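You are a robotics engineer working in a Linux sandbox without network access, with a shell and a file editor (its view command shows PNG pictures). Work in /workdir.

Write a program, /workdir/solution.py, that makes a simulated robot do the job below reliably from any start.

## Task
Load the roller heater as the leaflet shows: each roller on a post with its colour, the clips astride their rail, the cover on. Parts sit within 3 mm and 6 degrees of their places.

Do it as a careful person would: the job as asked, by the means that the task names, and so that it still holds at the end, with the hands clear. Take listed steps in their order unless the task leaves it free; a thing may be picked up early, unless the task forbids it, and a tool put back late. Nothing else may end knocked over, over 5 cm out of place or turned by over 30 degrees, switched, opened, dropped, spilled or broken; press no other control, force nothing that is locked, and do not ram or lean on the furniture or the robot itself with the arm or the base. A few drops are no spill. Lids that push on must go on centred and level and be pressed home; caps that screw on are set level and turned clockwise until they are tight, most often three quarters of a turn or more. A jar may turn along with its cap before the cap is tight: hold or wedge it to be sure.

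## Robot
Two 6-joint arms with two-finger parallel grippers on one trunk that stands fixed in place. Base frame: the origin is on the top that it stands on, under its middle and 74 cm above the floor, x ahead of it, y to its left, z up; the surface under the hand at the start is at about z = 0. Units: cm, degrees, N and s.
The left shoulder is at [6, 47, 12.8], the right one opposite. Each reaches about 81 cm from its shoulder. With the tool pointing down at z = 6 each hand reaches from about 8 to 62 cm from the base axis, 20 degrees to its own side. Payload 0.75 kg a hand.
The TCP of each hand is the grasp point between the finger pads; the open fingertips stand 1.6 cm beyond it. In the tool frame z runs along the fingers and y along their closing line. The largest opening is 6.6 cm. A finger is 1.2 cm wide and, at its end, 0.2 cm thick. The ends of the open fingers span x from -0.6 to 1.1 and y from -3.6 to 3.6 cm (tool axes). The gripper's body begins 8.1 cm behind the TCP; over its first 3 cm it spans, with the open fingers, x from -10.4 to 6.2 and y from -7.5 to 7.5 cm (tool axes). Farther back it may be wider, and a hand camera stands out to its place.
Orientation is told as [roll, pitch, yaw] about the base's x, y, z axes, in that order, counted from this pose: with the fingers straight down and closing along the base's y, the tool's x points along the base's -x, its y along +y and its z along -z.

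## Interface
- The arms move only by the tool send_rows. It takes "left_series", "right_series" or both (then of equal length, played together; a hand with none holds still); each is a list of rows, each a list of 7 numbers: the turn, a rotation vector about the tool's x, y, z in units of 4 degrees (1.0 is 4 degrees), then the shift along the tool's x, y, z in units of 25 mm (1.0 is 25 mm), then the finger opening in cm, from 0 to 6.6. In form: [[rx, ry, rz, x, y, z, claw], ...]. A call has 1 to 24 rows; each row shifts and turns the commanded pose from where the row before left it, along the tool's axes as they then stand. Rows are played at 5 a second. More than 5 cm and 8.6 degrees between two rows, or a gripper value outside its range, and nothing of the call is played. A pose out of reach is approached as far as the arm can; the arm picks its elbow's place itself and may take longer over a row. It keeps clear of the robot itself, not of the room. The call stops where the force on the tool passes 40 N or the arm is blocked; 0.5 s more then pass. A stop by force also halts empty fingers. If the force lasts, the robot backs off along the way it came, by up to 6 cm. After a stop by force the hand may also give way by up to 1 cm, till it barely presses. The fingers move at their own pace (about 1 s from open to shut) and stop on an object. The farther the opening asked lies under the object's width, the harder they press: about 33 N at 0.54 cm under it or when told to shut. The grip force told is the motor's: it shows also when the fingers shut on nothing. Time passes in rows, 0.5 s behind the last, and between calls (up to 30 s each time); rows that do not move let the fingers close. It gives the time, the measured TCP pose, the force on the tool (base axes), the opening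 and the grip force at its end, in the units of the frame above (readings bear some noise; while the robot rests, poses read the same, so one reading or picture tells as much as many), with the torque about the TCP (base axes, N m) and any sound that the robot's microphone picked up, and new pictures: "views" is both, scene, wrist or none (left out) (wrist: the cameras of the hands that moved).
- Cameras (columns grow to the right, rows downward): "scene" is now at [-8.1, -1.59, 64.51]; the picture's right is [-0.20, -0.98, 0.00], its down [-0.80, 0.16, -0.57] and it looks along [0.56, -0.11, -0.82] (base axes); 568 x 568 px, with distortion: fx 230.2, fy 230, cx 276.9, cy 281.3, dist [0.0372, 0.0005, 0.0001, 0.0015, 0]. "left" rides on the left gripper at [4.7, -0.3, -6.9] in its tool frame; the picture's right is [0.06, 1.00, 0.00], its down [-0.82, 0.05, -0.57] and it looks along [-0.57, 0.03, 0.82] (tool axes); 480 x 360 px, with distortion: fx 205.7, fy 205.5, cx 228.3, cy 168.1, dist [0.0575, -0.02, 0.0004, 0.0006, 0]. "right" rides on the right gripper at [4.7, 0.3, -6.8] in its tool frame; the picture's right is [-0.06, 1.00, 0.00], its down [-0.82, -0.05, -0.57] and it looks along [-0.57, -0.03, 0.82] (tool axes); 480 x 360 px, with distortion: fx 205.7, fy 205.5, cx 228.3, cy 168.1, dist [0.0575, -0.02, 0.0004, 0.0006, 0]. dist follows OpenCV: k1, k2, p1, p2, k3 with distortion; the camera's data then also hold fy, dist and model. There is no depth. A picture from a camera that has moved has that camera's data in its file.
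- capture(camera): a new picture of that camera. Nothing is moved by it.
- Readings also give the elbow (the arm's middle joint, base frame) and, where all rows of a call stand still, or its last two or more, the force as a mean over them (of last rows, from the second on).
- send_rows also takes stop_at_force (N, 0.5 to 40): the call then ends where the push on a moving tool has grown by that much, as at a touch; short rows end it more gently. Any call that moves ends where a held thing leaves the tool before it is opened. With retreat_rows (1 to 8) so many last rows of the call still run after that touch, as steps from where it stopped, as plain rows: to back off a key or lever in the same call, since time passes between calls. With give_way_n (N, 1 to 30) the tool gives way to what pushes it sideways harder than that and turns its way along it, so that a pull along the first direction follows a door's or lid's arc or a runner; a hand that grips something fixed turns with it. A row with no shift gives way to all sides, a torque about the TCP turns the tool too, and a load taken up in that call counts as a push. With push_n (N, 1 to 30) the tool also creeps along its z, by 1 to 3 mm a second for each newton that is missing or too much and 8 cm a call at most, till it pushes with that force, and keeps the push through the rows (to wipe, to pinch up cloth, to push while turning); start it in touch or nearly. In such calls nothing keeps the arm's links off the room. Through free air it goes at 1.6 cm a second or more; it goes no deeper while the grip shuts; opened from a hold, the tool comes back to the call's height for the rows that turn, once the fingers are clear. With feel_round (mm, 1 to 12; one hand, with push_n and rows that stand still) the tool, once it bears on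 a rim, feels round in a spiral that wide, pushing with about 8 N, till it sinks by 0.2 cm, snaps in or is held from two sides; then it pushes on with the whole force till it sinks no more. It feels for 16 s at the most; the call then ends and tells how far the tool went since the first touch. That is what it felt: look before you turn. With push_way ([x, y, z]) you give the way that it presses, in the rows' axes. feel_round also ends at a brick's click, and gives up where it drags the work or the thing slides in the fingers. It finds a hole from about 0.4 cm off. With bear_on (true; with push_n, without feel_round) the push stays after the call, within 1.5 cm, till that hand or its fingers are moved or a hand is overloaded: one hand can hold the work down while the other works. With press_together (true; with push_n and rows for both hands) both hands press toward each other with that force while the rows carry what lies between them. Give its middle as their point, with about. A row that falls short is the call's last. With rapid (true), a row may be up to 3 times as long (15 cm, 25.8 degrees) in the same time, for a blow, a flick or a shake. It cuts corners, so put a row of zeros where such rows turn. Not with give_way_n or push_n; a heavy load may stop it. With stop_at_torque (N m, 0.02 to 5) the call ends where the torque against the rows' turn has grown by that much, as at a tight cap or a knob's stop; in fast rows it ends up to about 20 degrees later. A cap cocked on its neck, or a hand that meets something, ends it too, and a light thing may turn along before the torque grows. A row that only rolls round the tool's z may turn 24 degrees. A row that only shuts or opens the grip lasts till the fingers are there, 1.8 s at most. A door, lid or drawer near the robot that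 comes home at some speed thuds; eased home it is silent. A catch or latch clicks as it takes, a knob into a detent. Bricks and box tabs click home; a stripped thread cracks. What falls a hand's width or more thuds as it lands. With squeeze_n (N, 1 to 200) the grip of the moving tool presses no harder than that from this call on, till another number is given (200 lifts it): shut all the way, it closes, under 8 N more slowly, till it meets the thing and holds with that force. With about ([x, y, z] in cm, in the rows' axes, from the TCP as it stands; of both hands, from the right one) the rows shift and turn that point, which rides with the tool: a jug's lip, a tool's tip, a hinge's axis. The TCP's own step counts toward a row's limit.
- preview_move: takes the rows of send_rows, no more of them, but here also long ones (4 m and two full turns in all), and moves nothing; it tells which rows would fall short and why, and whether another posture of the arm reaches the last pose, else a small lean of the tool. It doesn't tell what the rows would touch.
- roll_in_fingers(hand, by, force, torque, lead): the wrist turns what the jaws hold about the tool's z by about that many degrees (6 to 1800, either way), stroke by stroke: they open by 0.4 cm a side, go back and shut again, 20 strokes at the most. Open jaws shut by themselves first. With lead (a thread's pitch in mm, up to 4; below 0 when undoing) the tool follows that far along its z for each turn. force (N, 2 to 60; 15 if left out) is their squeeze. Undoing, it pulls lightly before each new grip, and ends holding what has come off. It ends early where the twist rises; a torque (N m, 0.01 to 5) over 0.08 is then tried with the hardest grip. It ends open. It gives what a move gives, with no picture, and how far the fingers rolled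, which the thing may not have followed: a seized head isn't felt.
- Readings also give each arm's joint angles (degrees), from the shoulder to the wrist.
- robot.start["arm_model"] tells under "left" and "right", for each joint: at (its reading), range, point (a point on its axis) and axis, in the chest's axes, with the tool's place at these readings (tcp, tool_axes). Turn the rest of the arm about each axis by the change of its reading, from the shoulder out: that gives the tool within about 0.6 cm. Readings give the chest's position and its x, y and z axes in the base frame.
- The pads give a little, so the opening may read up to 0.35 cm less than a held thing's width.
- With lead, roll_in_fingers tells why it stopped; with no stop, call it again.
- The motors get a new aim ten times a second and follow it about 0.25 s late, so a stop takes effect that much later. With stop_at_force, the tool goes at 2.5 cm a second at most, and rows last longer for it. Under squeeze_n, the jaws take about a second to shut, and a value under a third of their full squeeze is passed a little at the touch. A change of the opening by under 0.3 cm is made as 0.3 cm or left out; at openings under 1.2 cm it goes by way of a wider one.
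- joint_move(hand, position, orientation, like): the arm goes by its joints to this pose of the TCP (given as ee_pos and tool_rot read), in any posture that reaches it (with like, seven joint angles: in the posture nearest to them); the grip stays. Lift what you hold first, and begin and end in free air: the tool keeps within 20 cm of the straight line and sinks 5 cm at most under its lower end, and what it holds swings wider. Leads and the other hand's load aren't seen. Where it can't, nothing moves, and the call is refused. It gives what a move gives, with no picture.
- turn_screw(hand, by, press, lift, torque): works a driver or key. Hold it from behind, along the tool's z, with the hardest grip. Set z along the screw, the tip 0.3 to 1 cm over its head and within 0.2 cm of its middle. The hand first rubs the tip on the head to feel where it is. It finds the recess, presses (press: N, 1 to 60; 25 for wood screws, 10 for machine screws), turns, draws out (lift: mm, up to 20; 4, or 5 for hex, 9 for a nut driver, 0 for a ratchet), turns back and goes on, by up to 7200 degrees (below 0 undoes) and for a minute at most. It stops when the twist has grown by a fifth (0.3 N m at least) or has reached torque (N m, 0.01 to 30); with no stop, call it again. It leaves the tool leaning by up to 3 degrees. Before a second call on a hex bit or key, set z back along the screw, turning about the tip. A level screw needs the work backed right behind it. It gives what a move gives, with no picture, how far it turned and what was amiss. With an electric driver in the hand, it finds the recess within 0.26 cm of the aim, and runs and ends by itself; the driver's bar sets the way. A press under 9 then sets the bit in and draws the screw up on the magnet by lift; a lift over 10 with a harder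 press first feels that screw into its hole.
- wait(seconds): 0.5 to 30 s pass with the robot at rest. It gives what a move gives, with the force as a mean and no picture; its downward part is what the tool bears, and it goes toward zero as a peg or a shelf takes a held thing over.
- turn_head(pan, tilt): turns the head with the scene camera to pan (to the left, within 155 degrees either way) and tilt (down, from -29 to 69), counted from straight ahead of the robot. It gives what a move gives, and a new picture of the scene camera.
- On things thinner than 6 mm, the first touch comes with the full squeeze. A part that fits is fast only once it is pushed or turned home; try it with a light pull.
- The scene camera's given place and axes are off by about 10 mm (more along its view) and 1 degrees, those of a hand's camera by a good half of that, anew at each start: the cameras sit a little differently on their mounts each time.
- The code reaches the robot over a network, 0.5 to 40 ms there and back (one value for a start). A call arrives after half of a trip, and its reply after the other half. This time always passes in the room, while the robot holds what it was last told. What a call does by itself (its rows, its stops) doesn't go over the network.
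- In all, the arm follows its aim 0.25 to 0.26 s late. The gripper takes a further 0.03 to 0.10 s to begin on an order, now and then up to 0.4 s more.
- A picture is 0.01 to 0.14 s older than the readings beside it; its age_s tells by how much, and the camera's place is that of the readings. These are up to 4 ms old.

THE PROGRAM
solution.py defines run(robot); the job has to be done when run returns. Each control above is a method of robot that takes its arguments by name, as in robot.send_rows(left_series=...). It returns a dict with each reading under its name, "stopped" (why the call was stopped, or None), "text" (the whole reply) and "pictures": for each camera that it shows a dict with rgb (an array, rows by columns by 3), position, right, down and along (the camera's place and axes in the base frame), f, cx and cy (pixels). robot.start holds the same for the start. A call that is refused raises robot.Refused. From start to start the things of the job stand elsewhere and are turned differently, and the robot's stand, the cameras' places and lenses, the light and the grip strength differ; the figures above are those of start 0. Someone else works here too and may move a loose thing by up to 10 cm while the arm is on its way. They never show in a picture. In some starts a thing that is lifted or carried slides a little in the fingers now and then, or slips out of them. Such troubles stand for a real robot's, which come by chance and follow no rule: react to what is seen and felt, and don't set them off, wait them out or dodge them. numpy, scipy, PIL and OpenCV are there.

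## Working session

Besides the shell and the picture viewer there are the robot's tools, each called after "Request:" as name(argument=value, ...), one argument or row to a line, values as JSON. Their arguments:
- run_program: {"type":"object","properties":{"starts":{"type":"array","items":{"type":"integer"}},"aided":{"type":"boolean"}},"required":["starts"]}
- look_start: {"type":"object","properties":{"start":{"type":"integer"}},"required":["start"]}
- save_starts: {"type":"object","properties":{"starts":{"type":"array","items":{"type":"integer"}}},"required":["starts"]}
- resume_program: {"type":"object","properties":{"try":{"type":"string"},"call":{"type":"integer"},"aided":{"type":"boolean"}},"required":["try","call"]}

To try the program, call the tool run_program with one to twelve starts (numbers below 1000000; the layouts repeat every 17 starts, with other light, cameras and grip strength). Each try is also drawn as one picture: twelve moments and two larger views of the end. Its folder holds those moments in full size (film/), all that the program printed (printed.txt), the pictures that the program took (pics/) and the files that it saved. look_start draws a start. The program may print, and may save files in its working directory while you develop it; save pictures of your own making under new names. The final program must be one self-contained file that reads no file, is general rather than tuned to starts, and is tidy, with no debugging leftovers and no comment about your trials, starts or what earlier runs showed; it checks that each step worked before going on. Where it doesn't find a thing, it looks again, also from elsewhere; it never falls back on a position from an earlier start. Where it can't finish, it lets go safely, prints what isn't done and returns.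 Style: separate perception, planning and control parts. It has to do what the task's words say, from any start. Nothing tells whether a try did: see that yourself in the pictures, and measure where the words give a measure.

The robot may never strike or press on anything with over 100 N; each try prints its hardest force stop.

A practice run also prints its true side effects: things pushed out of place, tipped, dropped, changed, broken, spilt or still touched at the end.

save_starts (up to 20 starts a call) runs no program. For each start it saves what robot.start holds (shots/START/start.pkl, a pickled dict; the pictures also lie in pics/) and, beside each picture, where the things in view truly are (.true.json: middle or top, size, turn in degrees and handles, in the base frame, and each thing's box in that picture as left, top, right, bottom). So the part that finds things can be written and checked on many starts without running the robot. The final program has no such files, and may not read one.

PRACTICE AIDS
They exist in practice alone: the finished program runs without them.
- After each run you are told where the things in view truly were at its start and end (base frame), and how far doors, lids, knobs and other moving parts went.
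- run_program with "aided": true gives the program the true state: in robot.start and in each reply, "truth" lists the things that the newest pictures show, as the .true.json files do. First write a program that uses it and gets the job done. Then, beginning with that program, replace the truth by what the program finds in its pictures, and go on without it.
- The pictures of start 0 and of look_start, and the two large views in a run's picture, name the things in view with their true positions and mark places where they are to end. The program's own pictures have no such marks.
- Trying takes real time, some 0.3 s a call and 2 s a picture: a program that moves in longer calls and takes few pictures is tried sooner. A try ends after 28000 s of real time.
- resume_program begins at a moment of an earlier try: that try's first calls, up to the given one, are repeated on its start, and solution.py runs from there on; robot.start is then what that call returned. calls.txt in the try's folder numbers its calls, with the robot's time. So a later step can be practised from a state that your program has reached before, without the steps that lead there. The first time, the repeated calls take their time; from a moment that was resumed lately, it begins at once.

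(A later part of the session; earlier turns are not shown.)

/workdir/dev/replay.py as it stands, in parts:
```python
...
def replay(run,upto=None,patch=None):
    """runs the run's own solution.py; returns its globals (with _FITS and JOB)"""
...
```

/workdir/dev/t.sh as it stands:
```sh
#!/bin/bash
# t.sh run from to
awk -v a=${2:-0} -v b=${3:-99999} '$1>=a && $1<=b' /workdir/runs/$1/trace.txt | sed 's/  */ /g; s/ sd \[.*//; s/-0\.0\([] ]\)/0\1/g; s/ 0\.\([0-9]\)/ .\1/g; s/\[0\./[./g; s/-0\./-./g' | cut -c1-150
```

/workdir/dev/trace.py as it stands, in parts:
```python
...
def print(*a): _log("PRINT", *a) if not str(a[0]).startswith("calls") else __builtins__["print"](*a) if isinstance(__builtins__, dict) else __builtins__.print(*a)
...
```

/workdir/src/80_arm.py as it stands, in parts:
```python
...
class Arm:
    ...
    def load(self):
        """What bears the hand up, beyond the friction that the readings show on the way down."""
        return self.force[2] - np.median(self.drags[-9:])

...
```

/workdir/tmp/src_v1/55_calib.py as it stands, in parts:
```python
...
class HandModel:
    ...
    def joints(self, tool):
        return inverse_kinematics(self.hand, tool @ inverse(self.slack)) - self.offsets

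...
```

View /workdir/tmp/a.png

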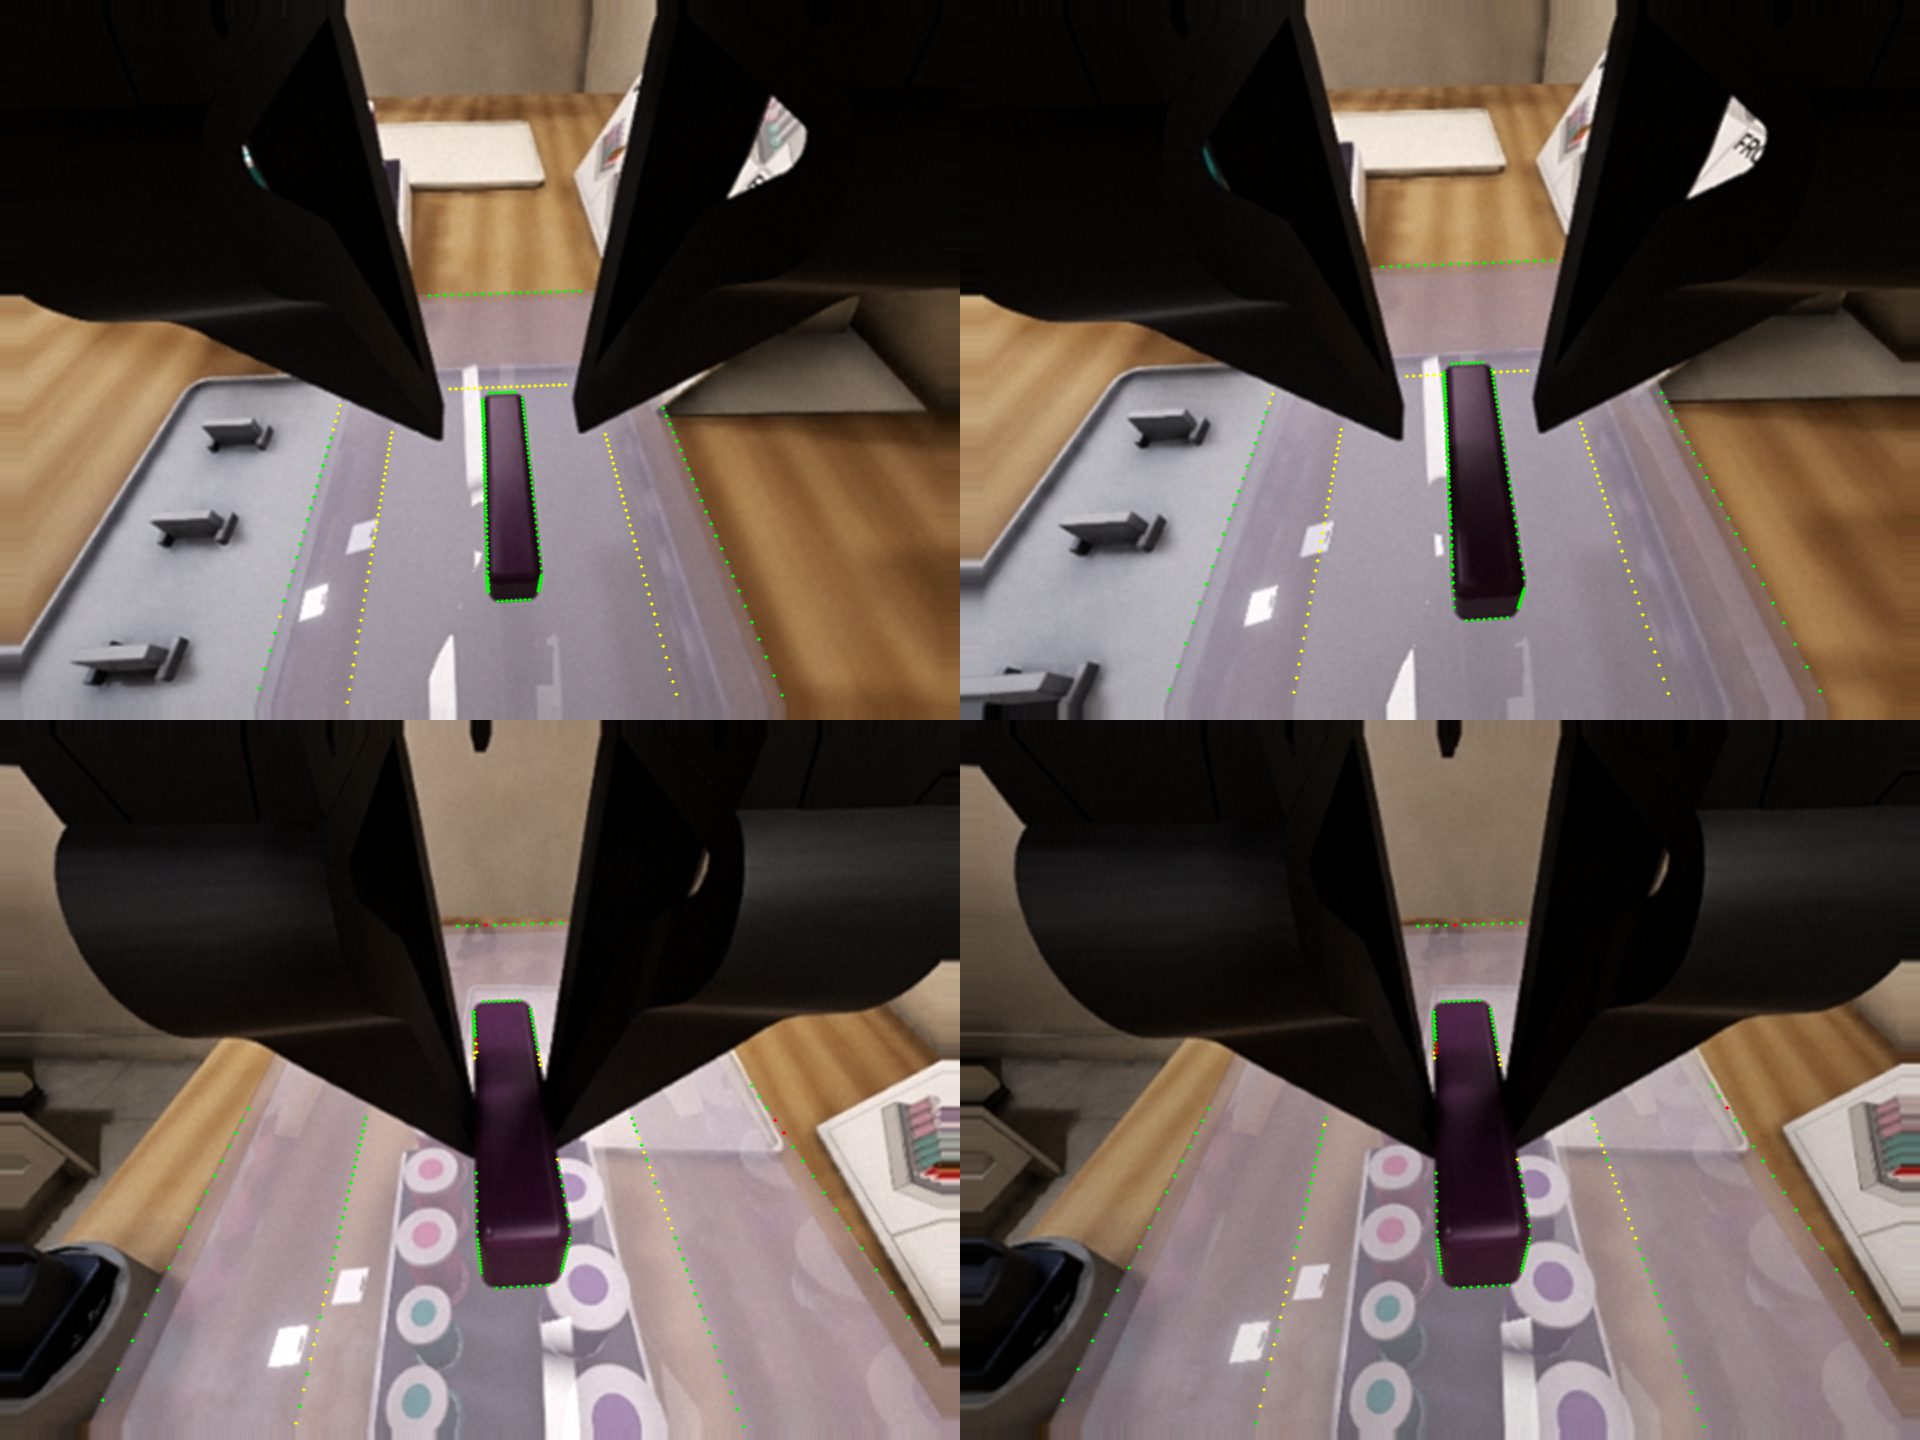

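```bash
cd /workdir; dev/t.sh 013_start7 0 77 | cut -c1-120
```

```text
 0 PLAN ('left', 'small green roller', '[47.2 38.2 -.1]', 'grasp', 2, 'slot', 8, '[3.6 -3.8 5.0]', 'cost .9')
 0 PICK
 1 go l [44.21 38.57 14.50] miss [-.5 -.4 -.1] [.05 .14 .05] b2 .0 st F [11 -3 2] w 3.86
 2 find small green roller 106/109 s0.94 at [46.83 37.73 .37] yaw .0 tilt .1 d [.1 0 .0][-.40 -.46 .42]
 3 go l [46.71 37.83 14.94] miss [-.4 0 -.1] [.12 -.10 .03] b2 .0 st F [-10 2 -4] w 3.86
 4 go l [46.71 37.74 11.38] miss [-.4 -.5 -.1] [.12 -.01 .04] b2 .1 st F [1 -0 4] w 3.86
 5 go l [46.80 37.63 9.74] miss [-.1 -.2 .0] [.03 .09 .08] b2 -.1 st F [1 -2 5] w 3.86
 6 go l [46.82 37.69 9.08] miss [-.1 -.2 .0] [.00 .03 -.04] b2 -.2 st F [2 -1 6] w 3.86
 7 go l [46.86 37.72 8.36] miss [.3 .5 .1] [-.03 .00 .02] b2 -.4 st F [1 -1 6] w 3.86
 8 go l [46.74 37.73 7.93] miss [.2 .1 .1] [.08 -.00 .11] b2 -.1 st F [0 -0 4] w 3.86
 8 lowered True miss [.08 -.00 .11]
 9 find small green roller 107/112 s0.94 at [46.73 37.76 .60] yaw .0 tilt .2 d [0 -.2 .0][-.10 .04 .23]
 10 go l [46.65 37.86 6.30] miss [.0 -.1 -.1] [.08 -.10 .06] b2 .0 st F [-2 1 2] w 3.86
 11 go l [46.71 37.86 5.69] miss [-.3 -.2 -.2] [.01 -.09 -.09] b2 .0 st F [2 -0 6] w 3.86
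 12 go l [46.78 37.83 4.97] miss [-.3 -.1 -.2] [-.05 -.06 .01] b2 .1 st F [2 -0 5] w 3.86
 13 go l [46.72 37.65 4.68] miss [.1 .0 .4] [.01 .12 .02] b2 -.1 st F [2 -1 5] w 3.86
 13 lowered True miss [.01 .12 .02]
 14 fingers .0 -> 2.15
 15 go l [46.91 37.62 13.53] miss [.2 .3 .3] [-.18 .15 -.03] b2 -.1 st F [0 0 -8] w 2.15
 15 SEAT
 16 go l [23.82 -3.54 13.46] miss [-.2 -.6 -.5] [.01 -.02 .04] b2 .0 st F [-6 17 -7] w 2.15
 17 fit small green roller 79/91 s0.92 at [23.81 -3.54 13.53] yaw -83.4 tilt .7 d [.6 .4 .0][-.04 .07 .04]
 17 fit heater 155/178 s0.00 at [27.17 .47 .00] yaw -83.8 tilt .1 d [.0 .0 -.1][-.03 -.04 .00]
 18 go l [23.76 -3.44 11.71] miss [-.8 -.3 .2] [.02 -.09 .48] b2 -.2 st F [6 -17 4] w 2.15
 19 go l [23.76 -3.45 10.41] miss [-.6 -.3 0] [.02 -.07 .60] b2 -.8 st F [7 -17 3] w 2.15
 19 lowered True miss [.02 -.07 .19]
 20 fit small green roller 75/85 s0.97 at [23.74 -3.42 10.38] yaw -83.8 tilt .7 d [0 0 .0][-.01 -.00 .01]
 20 fit heater 95/109 s0.00 at [27.18 .42 -.01] yaw -83.7 tilt .0 d [0 .0 .1][.05 -.00 -.01]
 21 go l [23.72 -3.62 9.82] miss [-.1 -.4 -.1] [.08 .04 .32] b2 -1.4 st F [5 -11 3] w 2.15
 21 lowered True miss [.08 .04 .32]
 21 lowered True miss [.08 .04 .02]
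 22 go l [23.80 -3.60 8.98] miss [.1 -.1 -.2] [-.00 .02 .09] b2 -1.6 st F [6 -15 2] w 2.15
 23 go l [23.79 -3.57 8.66] miss [.2 .0 -.1] [.00 -.01 .03] b2 -1.6 st [0 .0 -.1 .1 .2] F [5 -12 2] w 2.15
 23 pressed to 7 N, left -.03 miss [.00 -.01] load -2
 24 go l [23.83 -3.60 8.29] miss [.3 .3 .1] [-.04 .02 -.38] b2 -1.6 st [0 .2 -.3 .1 .4] F [4 -9 4] w 2.15
 25 go l [23.77 -3.62 8.06] miss [.4 .1 .1] [.02 .04 -.52] b2 -1.6 st [.0 .6 -.1 -.1 .1] F [3 -6 5] w 2.15
 26 go l [23.78 -3.60 7.76] miss [.5 .1 0] [.01 .02 -.42] b2 -1.6 st [.0 1.0 .0 .0 -.1] F [2 -4 5] w 2.15
 27 go l [23.80 -3.60 7.14] miss [.3 .1 -.1] [-.01 .02 -.11] b2 -1.6 st [0 1.6 -.1 .1 .1] F [2 -4 6] w 2.15
 28 go l [23.83 -3.54 6.37] miss [-.1 .1 .1] [-.03 -.04 .07] b2 -1.6 st [0 1.9 -.3 .0 .3] F [-1 4 3] w 2.15
 29 go l [23.83 -3.58 5.58] miss [.0 .2 .0] [-.03 .00 .03] b2 -1.6 st [0 1.8 -.2 0 .1] F [3 -4 8] w 2.15
 30 go l [23.83 -3.59 5.09] miss [-.2 .1 -.1] [-.03 .01 .25] b2 -1.6 st [.0 1.8 -.1 -.1 .1] F [0 -1 4] w 2.15
 30 pressed to 26 N, left -.25 miss [-.03 .01] load -0
 31 go l [23.84 -3.77 4.88] miss [.3 .2 -.2] [-.04 .19 -.53] b2 -1.6 st [.1 1.6 -.1 -.3 .2] F [4 -8 16] w 2.13
 31 pressed to 10 N, left .69 miss [-.04 .19] load 12
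 32 go l [23.79 -3.55 10.64] miss [0 .1 .1] [.01 -.01 -.01] b2 -1.6 st F [-0 -1 -1] w 2.13
 33 fit small green roller NONE
 33 SETBACK the small green roller is not in the hand as it should be
 34 fingers 2.83 -> 2.83
 35 go l [23.76 -3.75 15.77] miss [1.0 .4 .3] [.05 -.02 -1.27] b2 -1.6 st F [-0 0 -7] w 2.83
 35 CHECK_SEATED
 36 fit heater 136/145 s0.00 at [27.18 .44 -.02] yaw -83.7 tilt .1 d [0 .1 .0][-.03 .00 -.02]
 36 fit small green roller 58/59 s0.58 at [23.75 -3.67 4.96] yaw -83.7 tilt .5 d [-.1 -.6 0][.10 -.06 -.01]
 36 PLAN ('left', 'small green roller', '[34.9 20.4 .1]', 'grasp', 2, 'slot', 9, '[6.7 -3.8 5.0]', 'cost .6')
 36 PICK
 37 go l [32.32 22.21 14.47] miss [-.3 -.2 -.1] [.25 .13 .08] b2 .0 st F [7 -9 2] w 3.83
 38 find small green roller 95/110 s0.95 at [34.81 20.45 .28] yaw .0 tilt .1 d [.1 -.1 0][-.06 .02 .23]
 39 go l [34.52 20.43 14.91] miss [-.2 -.1 -.2] [.29 .02 -.13] b2 .0 st F [-8 6 -5] w 3.83
 40 go l [34.66 20.59 11.40] miss [-.5 -.4 -.2] [.14 -.13 -.14] b2 .1 st F [1 -2 6] w 3.83
 41 go l [34.80 20.54 9.59] miss [-.2 -.2 -.2] [.01 -.09 .08] b2 .2 st F [0 -1 7] w 3.83
 42 go l [34.81 20.50 8.70] miss [.1 .1 -.2] [-.00 -.05 .16] b2 .1 st F [1 -3 5] w 3.83
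 43 go l [34.87 20.49 7.91] miss [.1 .1 -.2] [-.06 -.04 .09] b2 .1 st F [2 -2 5] w 3.83
 43 lowered True miss [-.06 -.04 -.15]
 44 find small green roller 100/112 s0.92 at [34.69 20.55 .57] yaw .0 tilt .2 d [0 -.2 .0][-.11 .10 .29]
 45 go l [34.72 20.59 6.43] miss [-.2 0 .3] [-.02 -.04 -.05] b2 .1 st F [2 -1 6] w 3.83
 46 go l [34.60 20.62 5.76] miss [.0 -.1 .2] [.10 -.08 -.03] b2 .1 st F [0 -1 5] w 3.83
 47 go l [34.75 20.49 5.07] miss [.0 -.1 .1] [-.05 .05 -.01] b2 .3 st F [1 -1 6] w 3.83
 48 go l [34.67 20.53 4.61] miss [.0 -.2 .0] [.02 .02 .07] b2 .2 st F [1 -2 6] w 3.83
 48 lowered True miss [.02 .02 .07]
 49 fingers .0 -> 2.15
 50 go l [34.79 20.42 13.48] miss [.1 .3 -.2] [-.10 .13 .02] b2 .1 st F [1 -0 -8] w 2.15
 50 SEAT
 51 go l [23.98 -6.46 13.37] miss [-.2 -.5 -.4] [.16 -.20 .13] b2 .0 st F [-8 20 -8] w 2.15
 52 fit small green roller 84/91 s0.98 at [23.89 -6.59 13.64] yaw -83.5 tilt 1.0 d [-.2 .4 .0][-.02 .00 .22]
 52 fit heater 140/178 s0.00 at [27.15 .48 .02] yaw -83.7 tilt .1 d [.1 .1 .0][-.07 -.02 .02]
 53 go l [23.98 -6.57 11.76] miss [-.7 -.5 0] [.12 -.04 .48] b2 .1 st F [9 -22 5] w 2.15
 54 go l [23.99 -6.63 11.20] miss [.1 -.1 .2] [.11 .03 -.14] b2 -.6 st F [8 -22 5] w 2.15
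 55 go l [24.03 -6.69 10.83] miss [.3 .1 .3] [.07 .09 -.23] b2 -.5 st F [7 -20 4] w 2.15
 56 go l [24.11 -6.63 10.70] miss [.2 .2 0] [-.01 .03 -.10] b2 -.3 st F [8 -20 3] w 2.15
 56 lowered True miss [-.01 .03 -.10]
 57 fit small green roller 83/91 s0.98 at [24.12 -6.63 10.70] yaw -83.6 tilt .3 d [.0 0 .0][.01 .00 -.00]
 57 fit heater 128/152 s0.00 at [27.17 .50 .03] yaw -83.6 tilt .2 d [.2 .1 .0][-.01 .02 .03]
 58 go l [24.21 -6.63 10.41] miss [.3 .3 -.1] [-.08 .04 -.25] b2 -.1 st F [2 -8 -0] w 2.15
 59 go l [24.21 -6.61 10.41] miss [.2 .3 -.1] [-.08 .02 -.25] b2 .2 st F [5 -14 4] w 2.15
 60 go l [24.06 -6.55 10.36] miss [.1 -.1 0] [.07 -.04 -.20] b2 .5 st F [-2 4 -3] w 2.15
 61 go l [24.07 -6.54 10.37] miss [.1 -.1 0] [.06 -.05 -.21] b2 .8 st F [-2 4 -2] w 2.15
 62 go l [24.10 -6.62 10.39] miss [.3 0 0] [.03 .03 -.23] b2 1.1 st F [2 -8 4] w 2.15
 63 go l [24.10 -6.63 10.38] miss [.3 .1 -.1] [.03 .04 -.22] b2 1.4 st F [-3 8 -2] w 2.15
 64 go l [24.20 -6.51 10.28] miss [.0 .2 0] [-.08 -.08 -.12] b2 1.7 st F [-6 16 -6] w 2.15
 64 lowered True miss [-.08 -.08 -.12]
 65 go l [24.20 -6.49 9.92] miss [-.4 .1 -.1] [-.08 -.10 -.06] b2 1.9 st F [-4 8 -0] w 2.15
 65 lowered True miss [-.08 -.10 -.06]
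 66 go l [24.17 -6.71 9.14] miss [.0 .0 .2] [-.05 .12 .03] b2 1.8 st F [3 -4 6] w 2.15
 67 go l [24.11 -6.67 8.26] miss [0 -.1 .3] [.01 .08 .45] b2 1.8 st [0 -.3 .3 .1 -.1] F [2 -6 5] w 2.15
 67 pressed to 7 N, left -.45 miss [.01 .08] load 5
 68 go l [24.12 -6.53 7.10] miss [-.5 -.4 .1] [.01 -.05 .55] b2 1.8 st [0 -.6 -.1 .1 .3] F [2 -4 8] w 2.15
 69 go l [24.17 -6.61 6.30] miss [-.2 -.3 -.1] [-.04 .02 .26] b2 1.8 st [-.1 -1.2 .1 .3 .0] F [3 -6 8] w 2.13
 70 go l [24.16 -6.69 5.53] miss [.1 .0 .1] [-.03 .10 .22] b2 1.8 st [-.1 -1.7 .3 .3 -.1] F [4 -8 7] w 2.13
 71 go l [24.16 -6.72 5.30] miss [.2 .0 .2] [-.03 .13 .06] b2 1.8 st [-.1 -2.0 .1 .2 .2] F [4 -9 7] w 2.13
 71 pressed to 26 N, left -.06 miss [-.03 .13] load 8
 72 go l [24.18 -6.74 5.04] miss [.3 .1 .0] [-.05 .15 -.31] b2 1.8 st [-.1 -2.2 .2 .2 .2] F [4 -8 7] w 2.13
 73 go l [24.19 -6.79 4.87] miss [.5 .1 .0] [-.06 .20 -.39] b2 1.8 st [-.1 -2.1 .4 .1 .0] F [5 -9 12] w 2.13
 74 go l [24.22 -6.86 4.86] miss [.8 .2 .1] [-.09 .27 -.41] b2 1.8 st [0 -1.9 .4 .1 .0] F [1 -1 8] w 2.13
 75 go l [24.22 -6.86 4.86] miss [.8 .2 .1] [-.09 .27 -.54] b2 1.8 st [-.1 -1.5 .2 .2 .3] F [-0 2 9] w 2.13
 76 go l [24.22 -6.86 4.85] miss [.8 .2 .1] [-.09 .27 -.51] b2 1.8 st [-.1 -1.2 .3 .2 .3] F [4 -7 17] w 2.13
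 76 pressed to 14 N, left .64 miss [-.09 .27] load 18
 77 go l [24.13 -6.57 10.43] miss [.0 .0 .0] [.00 .00 .00] b2 1.8 st F [-6 21 13] w 2.13
```

```bash
cd /workdir; cat > tmp/j1.py <<'E'
import sys; sys.path.insert(0,'/workdir/dev')
import replay, numpy as np
np.set_printoptions(precision=2,suppress=True,linewidth=200,floatmode='fixed',sign=' ')
run,a,b=sys.argv[1],int(sys.argv[2]),int(sys.argv[3])
def patch(G):
    def after(o,s,goals,point):
        k=len(G['_CALLS'])
        if k>=a:
            c=G['inverse_kinematics'](s.hand,s.command); w=s.model.joints(s.goal)
            print(k,'q',s.q[[1,2,4]],'w-q',(w-s.q)[[1,2,4]],'c-q',(c-s.q)[[1,2,4]],'h',s.heading[[1,2,4]],'F',s.force.round(0))
    G['_wrap'](G['Arm'],'follow',after)
replay.replay(run,b,patch)
E
python3 tmp/j1.py 013_start7 15 77
```

```text
15 q [  0.66  97.86  62.68] w-q [-0.10  0.10  0.37] c-q [-2.17 -1.21  0.30] h [-1.00 -1.00  1.00] F [ 0.00  0.00 -8.00]
16 q [ 25.14  63.12  74.25] w-q [-0.33  0.51 -0.56] c-q [-0.57 -0.64 -0.29] h [ 1.00 -1.00  1.00] F [-6.00 17.00 -7.00]
18 q [ 25.21  66.38  71.24] w-q [-0.66  0.29 -0.50] c-q [-2.70  0.42 -0.96] h [-0.50  1.00 -1.00] F [  6.00 -17.00   4.00]
19 q [ 25.19  68.95  68.50] w-q [-0.53 -0.18  0.06] c-q [-2.60  0.15 -0.75] h [ 0.08  1.00 -1.00] F [  7.00 -17.00   3.00]
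21 q [ 25.22  70.15  66.84] w-q [-0.26 -0.17  0.23] c-q [-1.86  0.03 -0.54] h [ 1.00  1.00 -1.00] F [  5.00 -11.00   3.00]
22 q [ 25.18  71.87  64.88] w-q [ 0.01 -0.21  0.28] c-q [-1.85 -0.13 -0.33] h [ 1.00  1.00 -1.00] F [  6.00 -15.00   2.00]
23 q [ 25.10  72.62  64.10] w-q [ 0.19 -0.39  0.40] c-q [-1.67 -0.46 -0.01] h [ 1.00  1.00 -1.00] F [  5.00 -12.00   2.00]
24 q [ 25.15  73.28  63.23] w-q [ 0.37  0.08 -0.08] c-q [-1.30 -0.19 -0.32] h [ 1.00  1.00 -1.00] F [ 4.00 -9.00  4.00]
25 q [ 25.16  73.72  62.74] w-q [ 0.47  0.16 -0.22] c-q [-0.83  0.12 -0.74] h [ 1.00  1.00 -1.00] F [ 3.00 -6.00  5.00]
26 q [ 25.15  74.35  62.02] w-q [ 0.56 -0.20  0.14] c-q [-0.27 -0.06 -0.58] h [ 1.00  1.00 -1.00] F [ 2.00 -4.00  5.00]
27 q [ 25.54  74.87  61.29] w-q [ 0.28 -0.30  0.35] c-q [ 0.00 -0.33 -0.20] h [ 1.00  1.00 -1.00] F [ 2.00 -4.00  6.00]
28 q [ 26.09  75.41  60.61] w-q [-0.04 -0.06  0.02] c-q [-0.03 -0.24 -0.32] h [ 1.00  1.00 -1.00] F [-1.00  4.00  3.00]
29 q [ 26.40  76.45  59.13] w-q [ 0.00 -0.07  0.13] c-q [-0.03 -0.16 -0.36] h [ 1.00  1.00 -1.00] F [ 3.00 -4.00  8.00]
30 q [ 26.80  76.71  58.65] w-q [-0.27 -0.00  0.15] c-q [-0.30 -0.06 -0.32] h [ 1.00  1.00 -1.00] F [ 0.00 -1.00  4.00]
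31 q [ 26.83  77.17  57.67] w-q [ 0.18  0.69 -0.50] c-q [-0.12  0.70 -0.95] h [ 1.00  1.00 -1.00] F [ 4.00 -8.00 16.00]
32 q [ 26.79  77.22  57.64] w-q [ 0.04 -0.05  0.04] c-q [-1.82  0.03 -0.57] h [ 1.00  1.00 -1.00] F [-0.00 -1.00 -1.00]
35 q [ 23.93  68.76  67.94] w-q [ 1.05  0.54 -0.57] c-q [-3.00 -0.48 -0.64] h [-1.00 -1.00  1.00] F [-0.00  0.00 -7.00]
37 q [ -8.32 114.12  56.12] w-q [-0.08 -0.01 -0.25] c-q [-1.85 -0.06 -0.52] h [-1.00  1.00 -1.00] F [ 7.00 -9.00  2.00]
39 q [ -3.42 107.87  57.37] w-q [ 0.27 -0.01 -0.51] c-q [ 0.20 -1.16 -0.24] h [ 1.00 -1.00  1.00] F [-8.00  6.00 -5.00]
40 q [ -1.19 112.21  51.19] w-q [ 0.08  0.33 -1.04] c-q [ 0.14  0.28 -1.49] h [ 1.00  1.00 -1.00] F [ 1.00 -2.00  6.00]
41 q [   0.14  114.43   47.24] w-q [-0.08 -0.03 -0.13] c-q [ 0.06  0.15 -1.31] h [ 1.00  1.00 -1.00] F [ 0.00 -1.00  7.00]
42 q [   0.71  115.68   45.02] w-q [ 0.01 -0.38  0.53] c-q [ 0.07 -0.22 -0.73] h [ 1.00  1.00 -1.00] F [ 1.00 -3.00  5.00]
43 q [   1.50  116.40   43.52] w-q [-0.03 -0.19  0.39] c-q [ 0.04 -0.30 -0.50] h [ 1.00  1.00 -1.00] F [ 2.00 -2.00  5.00]
45 q [   2.73  117.98   41.00] w-q [ 0.00  0.13 -0.26] c-q [ 0.04 -0.11 -0.88] h [ 1.00  1.00 -1.00] F [ 2.00 -1.00  6.00]
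46 q [   3.18  118.93   39.51] w-q [ 0.22 -0.22 -0.03] c-q [ 0.26 -0.37 -0.83] h [ 1.00  1.00 -1.00] F [ 0.00 -1.00  5.00]
47 q [   4.24  119.10   38.28] w-q [-0.13  0.20 -0.10] c-q [ 0.12 -0.10 -0.92] h [ 1.00  1.00 -1.00] F [ 1.00 -1.00  6.00]
48 q [   4.66  119.57   37.48] w-q [-0.13  0.05 -0.05] c-q [-0.01 -0.11 -0.95] h [ 1.00  1.00 -1.00] F [ 1.00 -2.00  6.00]
50 q [ -4.41 103.88  61.85] w-q [-0.10  0.02  0.34] c-q [-1.91 -1.21 -0.05] h [-1.00 -1.00  1.00] F [ 1.00 -0.00 -8.00]
51 q [ 32.46  51.14  78.82] w-q [ 0.27 -0.66  0.02] c-q [-0.01 -1.81  0.29] h [ 1.00 -1.00  1.00] F [-8.00 20.00 -8.00]
53 q [ 32.49  54.54  75.49] w-q [-0.75  0.52 -0.63] c-q [-3.16  0.24 -0.89] h [-1.00  1.00 -1.00] F [  9.00 -22.00   5.00]
54 q [ 31.49  57.50  72.59] w-q [ 0.13  0.03 -0.06] c-q [-3.04  0.11 -0.76] h [-1.00  1.00 -1.00] F [  8.00 -22.00   5.00]
55 q [ 31.39  58.41  71.54] w-q [ 0.21  0.03  0.10] c-q [-2.83  0.13 -0.65] h [-1.00  1.00 -1.00] F [  7.00 -20.00   4.00]
56 q [ 31.37  58.67  71.34] w-q [ 0.23 -0.24  0.29] c-q [-2.60 -0.12 -0.39] h [-1.00  1.00 -1.00] F [  8.00 -20.00   3.00]
58 q [ 31.26  59.44  70.54] w-q [ 0.30 -0.12  0.24] c-q [-2.30 -0.16 -0.24] h [-1.00  1.00 -1.00] F [ 2.00 -8.00 -0.00]
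59 q [ 31.32  59.32  70.70] w-q [ 0.25 -0.00  0.08] c-q [-2.05 -0.13 -0.23] h [-1.00  1.00 -1.00] F [  5.00 -14.00   4.00]
60 q [ 31.27  59.46  70.80] w-q [ 0.29 -0.14 -0.03] c-q [-1.76 -0.27 -0.28] h [-1.00  1.00 -1.00] F [-2.00  4.00 -3.00]
61 q [ 31.26  59.47  70.81] w-q [ 0.31 -0.15 -0.03] c-q [-1.45 -0.37 -0.31] h [-1.00  1.00 -1.00] F [-2.00  4.00 -2.00]
62 q [ 31.27  59.46  70.62] w-q [ 0.30 -0.14  0.15] c-q [-1.15 -0.47 -0.14] h [-1.00  1.00 -1.00] F [ 2.00 -8.00  4.00]
63 q [ 31.26  59.50  70.56] w-q [ 0.31 -0.17  0.21] c-q [-0.84 -0.60  0.03] h [-1.00  1.00 -1.00] F [-3.00  8.00 -2.00]
64 q [ 31.32  59.52  70.72] w-q [ 0.24 -0.20  0.06] c-q [-0.60 -0.74  0.02] h [-1.00  1.00 -1.00] F [-6.00 16.00 -6.00]
65 q [ 31.73  59.43  70.81] w-q [-0.15  0.44 -0.59] c-q [-0.66 -0.24 -0.59] h [-0.93  1.00 -1.00] F [-4.00  8.00 -0.00]
66 q [ 31.93  60.67  69.04] w-q [-0.29  0.42 -0.09] c-q [-0.58  0.05 -0.51] h [-0.59  1.00 -1.00] F [ 3.00 -4.00  6.00]
67 q [ 32.02  62.17  67.57] w-q [-0.33 -0.29  0.53] c-q [-0.51 -0.37  0.05] h [-0.25  1.00 -1.00] F [ 2.00 -6.00  5.00]
68 q [ 32.51  63.46  66.34] w-q [-0.63  0.13 -0.15] c-q [ 0.16 -0.30 -0.22] h [ 0.91  1.00 -1.00] F [ 2.00 -4.00  8.00]
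69 q [ 32.61  64.88  64.51] w-q [-0.45  0.33 -0.20] c-q [-0.18  0.02 -0.58] h [ 1.00  1.00 -1.00] F [ 3.00 -6.00  8.00]
70 q [ 32.69  66.30  62.65] w-q [-0.27  0.03  0.29] c-q [-0.45 -0.09 -0.25] h [ 1.00  1.00 -1.00] F [ 4.00 -8.00  7.00]
71 q [ 32.75  66.67  62.13] w-q [-0.19  0.18  0.15] c-q [-0.65 -0.04 -0.11] h [ 1.00  1.00 -1.00] F [ 4.00 -9.00  7.00]
72 q [ 32.69  67.29  61.34] w-q [ 0.10  0.36 -0.09] c-q [-0.55  0.18 -0.34] h [ 1.00  1.00 -1.00] F [ 4.00 -8.00  7.00]
73 q [ 32.70  67.66  60.78] w-q [ 0.20  0.31  0.05] c-q [-0.35  0.28 -0.36] h [ 1.00  1.00 -1.00] F [ 5.00 -9.00 12.00]
74 q [ 32.59  67.93  60.30] w-q [ 0.32  0.08  0.47] c-q [-0.03  0.09  0.09] h [ 1.00  1.00 -1.00] F [ 1.00 -1.00  8.00]
75 q [ 32.59  67.93  60.30] w-q [ 0.37  0.23  0.26] c-q [ 0.34  0.11  0.18] h [ 1.00  1.00 -1.00] F [-0.00  2.00  9.00]
76 q [ 32.59  67.94  60.29] w-q [ 0.36  0.20  0.31] c-q [ 0.65  0.03  0.26] h [ 0.95  0.85 -0.80] F [ 4.00 -7.00 17.00]
77 q [ 32.59  67.94  60.29] w-q [ 0.00 -0.00  0.00] c-q [ 1.46 -0.45 -0.36] h [ 0.95  0.85 -0.80] F [-6.00 21.00 13.00]
```

```bash
cd /workdir; cat > tmp/j2.py <<'E'
import sys; sys.path.insert(0,'/workdir/dev')
import replay, numpy as np, pickle
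np.set_printoptions(precision=2,suppress=True,linewidth=200,floatmode='fixed',sign=' ')
for run in sys.argv[1:]:
    rows=[]
    def patch(G):
        prev={}
        def after(rep,s,*a,**k):
            h=s.hand; c=G['inverse_kinematics'](h,s.command); q=s.q; T=G['forward_kinematics'](h,q); J=[]
            for j in range(6):
                d=np.zeros(6); d[j]=.01; T2=G['forward_kinematics'](h,q+d)
                J.append(np.r_[(T2[:3,3]-T[:3,3])/100,G['to_twist'](T2@G['inverse'](T))[:3]]/np.radians(.01))
            tau=np.array(J)@np.r_[rep[h+'_wrist_force'],rep[h+'_ft_torque']]
            r=np.linalg.norm(T[:2,3]-G['shoulder'](h)[:2])
            rows.append((h,len(G['_CALLS']),q,c-q,tau,r,q-prev.get(h,q),len(a[0]))); prev[h]=q
        G['_wrap'](G['Arm'],'play',after)
    replay.replay(run,None,patch); pickle.dump(rows,open(f'/workdir/tmp/joints_{run}.pkl','wb'))
    for h in ('left','right'):
        R=[x for x in rows if x[0]==h]
        if len(R)<30: continue
        E=np.array([x[3] for x in R]); T=np.array([x[4] for x in R]); r=np.array([x[5] for x in R])
        out=[]
        for j in range(6):
            A=np.c_[np.radians(E[:,j]),np.ones(len(r)),r]; x,*_=np.linalg.lstsq(A,T[:,j],rcond=None); out.append((*x,(A@x-T[:,j]).std()))
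        print(run,h,len(R)); print(np.array(out).T)
E
python3 tmp/j2.py 013_start7 012_start7
```

```text
013_start7 left 93
[[ -23.24  -59.60 -312.87    1.70  126.69   -2.19]
 [  -0.14    0.85   -1.71   -0.15    1.12    0.08]
 [   0.01   -0.06   -0.02    0.00   -0.02   -0.00]
 [   0.35    2.18    2.08    0.12    1.88    0.04]]
013_start7 right 188
[[ -82.36 -170.18 -275.18  -41.64  -10.15   -1.25]
 [  -0.19    0.72   -0.36    0.38   -1.84   -0.02]
 [  -0.00   -0.07   -0.05   -0.01    0.05    0.00]
 [   0.37    2.04    2.06    0.24    1.19    0.04]]
012_start7 left 607
[[ -23.80  -19.98 -147.31   -4.42   95.68   -0.14]
 [  -0.34    0.39   -2.69    0.02    1.20   -0.01]
 [   0.01   -0.03    0.05   -0.00   -0.03    0.00]
 [   0.37    1.97    2.69    0.15    2.15    0.03]]
012_start7 right 138
[[ -30.63 -122.33 -259.58   -9.06   16.29   -2.63]
 [   0.93    1.97   -3.00   -0.17   -1.15    0.08]
 [  -0.03   -0.04    0.08    0.00    0.03   -0.00]
 [   0.47    1.87    1.83    0.23    1.36    0.05]]
```

```bash
cd /workdir; cat dev/plot.py; python3 tmp/j2.py 009_start7 010_start7 008_start3 >/dev/null 2>&1; ls tmp/joints*; cat > tmp/j3.py <<'E'
import sys; sys.path.insert(0,'/workdir/dev')
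import pickle,glob,numpy as np
np.set_printoptions(precision=2,suppress=True,linewidth=200,floatmode='fixed',sign=' ')
for f in sorted(glob.glob('/workdir/tmp/joints_*.pkl')):
    R=pickle.load(open(f,'rb')); print(f,len(R))
    E=np.array([x[3] for x in R]); D=np.array([x[6] for x in R]); r=np.array([x[5] for x in R]); Q=np.array([x[2] for x in R])
    for j in (1,2):
      for s in (1,-1):
        out=[]
        for a in range(15,62,7):
            m=(s*D[:,j]>.3)&(r>=a)&(r<a+7)
            out.append('%2d:%5.2f(%3d)'%(a+3,np.median(E[m,j]) if m.any() else np.nan,m.sum()))
        print(' j',j+1,s,*out)
    for j in (0,3,4,5): print(' j',j+1,[ (np.median(E[s*D[:,j]>.3,j]).round(2),(s*D[:,j]>.3).sum()) for s in (1,-1)])
E
python3 tmp/j3.py 2>/dev/null | sed 's/np\.[a-z0-9]*//g'
```

```text
import numpy as np, cv2
def scatter(x,y,c=None,title='',size=(330,400),xl=None,yl=None,lines=False):
    x,y=np.asarray(x,float),np.asarray(y,float); W,H=size; im=np.full((H,W,3),255,np.uint8)
    xl=xl or (x.min(),x.max()+1e-9); yl=yl or (y.min(),y.max()+1e-9)
    px=lambda v:(35+(v-xl[0])/(xl[1]-xl[0])*(W-45)); py=lambda v:(H-20-(v-yl[0])/(yl[1]-yl[0])*(H-40))
    def ticks(a,b):
        s=10**np.floor(np.log10((b-a)/4)); s*=min([1,2,5,10],key=lambda m:abs((b-a)/(s*m)-6)); return np.arange(np.ceil(a/s),np.floor(b/s)+1)*s
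    for t in ticks(*xl): cv2.line(im,(int(px(t)),20),(int(px(t)),H-20),(150,)*3 if abs(t)<1e-9 else (225,)*3); cv2.putText(im,'%g'%round(t,4),(int(px(t))-8,H-5),0,.35,(0,0,0),1,16)
    for t in ticks(*yl): cv2.line(im,(35,int(py(t))),(W-10,int(py(t))),(150,)*3 if abs(t)<1e-9 else (225,)*3); cv2.putText(im,'%g'%round(t,4),(0,int(py(t))+3),0,.35,(0,0,0),1,16)
    c=np.zeros(len(x)) if c is None else np.asarray(c,float); cc=cv2.applyColorMap((255*(c-c.min())/(np.ptp(c)+1e-9)).astype(np.uint8)[:,None],cv2.COLORMAP_JET)[:,0,::-1]
    for a,b,k in zip(x,y,cc): cv2.circle(im,(int(px(a)),int(py(b))),2,tuple(int(v*.85) for v in k),-1)
    cv2.putText(im,title+(' c %.3g..%.3g'%(c.min(),c.max()) if np.ptp(c) else ''),(35,13),0,.45,(0,0,0),1,16); return im
def save(ims,n,f='/workdir/tmp/a.png'):
    ims=ims+[np.full_like(ims[0],255)]*(-len(ims)%n); cv2.imwrite(f,np.vstack([np.hstack(ims[i:i+n]) for i in range(0,len(ims),n)])[...,::-1])
tmp/joints_009_start7.pkl
tmp/joints_010_start7.pkl
tmp/joints_012_start7.pkl
tmp/joints_013_start7.pkl
/workdir/tmp/joints_009_start7.pkl 37
 j 2 1 18:  nan(  0) 25: 3.45(  2) 32:  nan(  0) 39: 1.21(  1) 46: 1.51(  3) 53:-0.01(  7) 60:  nan(  0)
 j 2 -1 18:-0.12(  1) 25: 3.80(  1) 32:-0.13(  3) 39:  nan(  0) 46:17.46(  2) 53:  nan(  0) 60:  nan(  0)
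 j 3 1 18:-0.25(  1) 25:-28.58(  1) 32: 0.17(  3) 39: 0.31(  1) 46:-58.69(  2) 53:  nan(  0) 60:  nan(  0)
 j 3 -1 18:  nan(  0) 25:-25.14(  3) 32:-0.84(  1) 39:  nan(  0) 46:-1.48(  5) 53: 0.29(  8) 60:  nan(  0)
 j 1 [((-18.02), (8)), ((-7.77), (12))]
 j 4 [((12.23), (9)), ((0.73), (10))]
 j 5 [((-0.01), (12)), ((0.54), (9))]
 j 6 [((0.28), (12)), ((-0.04), (7))]
/workdir/tmp/joints_010_start7.pkl 0
```

```bash
cd /workdir; rm tmp/joints_009* tmp/joints_010*; python3 tmp/j3.py 2>/dev/null | sed 's/np\.[a-z0-9]*//g'
```

```text
/workdir/tmp/joints_012_start7.pkl 745
 j 2 1 18: 1.39( 10) 25: 1.19( 24) 32: 0.93( 65) 39: 0.79( 54) 46: 0.64( 45) 53: 0.14( 43) 60: 0.25(  2)
 j 2 -1 18:-0.24( 13) 25:-0.14(  4) 32:-0.84( 13) 39:-1.26( 10) 46:-1.60(  9) 53:-2.43( 33) 60:-2.24(  6)
 j 3 1 18: 0.10( 21) 25: 0.27( 24) 32: 0.32( 65) 39: 0.45( 71) 46: 0.51( 91) 53: 1.17(160) 60: 0.71( 25)
 j 3 -1 18:-1.13(  2) 25:-1.16(  3) 32:-0.80( 13) 39:-0.74( 14) 46:-0.71( 28) 53: 0.06( 52) 60:-0.37(  5)
 j 1 [((0.0), (32)), ((-0.01), (54))]
 j 4 [((-0.03), (72)), ((0.02), (54))]
 j 5 [((-0.02), (115)), ((-0.5), (482))]
 j 6 [((0.26), (95)), ((-0.17), (95))]
/workdir/tmp/joints_013_start7.pkl 281
 j 2 1 18: 0.52(  9) 25: 0.47(  7) 32: 0.30( 15) 39: 0.04( 38) 46: 0.14( 17) 53:-0.30( 11) 60:-0.19(  4)
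 j 2 -1 18:-1.27(  9) 25:-1.27(  3) 32:-1.41(  3) 39:-1.91(  7) 46:-2.24(  2) 53:-3.00(  1) 60:-3.16(  3)
 j 3 1 18: 0.28( 16) 25: 0.04(  9) 32:-0.03( 15) 39: 0.06( 45) 46:-0.20( 18) 53:-0.13( 13) 60: 0.05( 13)
 j 3 -1 18:-0.68(  2) 25:-0.65(  1) 32:-0.56(  3) 39:-1.18(  9) 46:-1.00(  9) 53:-0.51(  9) 60:-0.95(  4)
 j 1 [((0.06), (18)), ((-0.26), (19))]
 j 4 [((0.17), (27)), ((-0.0), (26))]
 j 5 [((-0.15), (34)), ((-0.55), (143))]
 j 6 [((0.15), (45)), ((-0.26), (33))]
```

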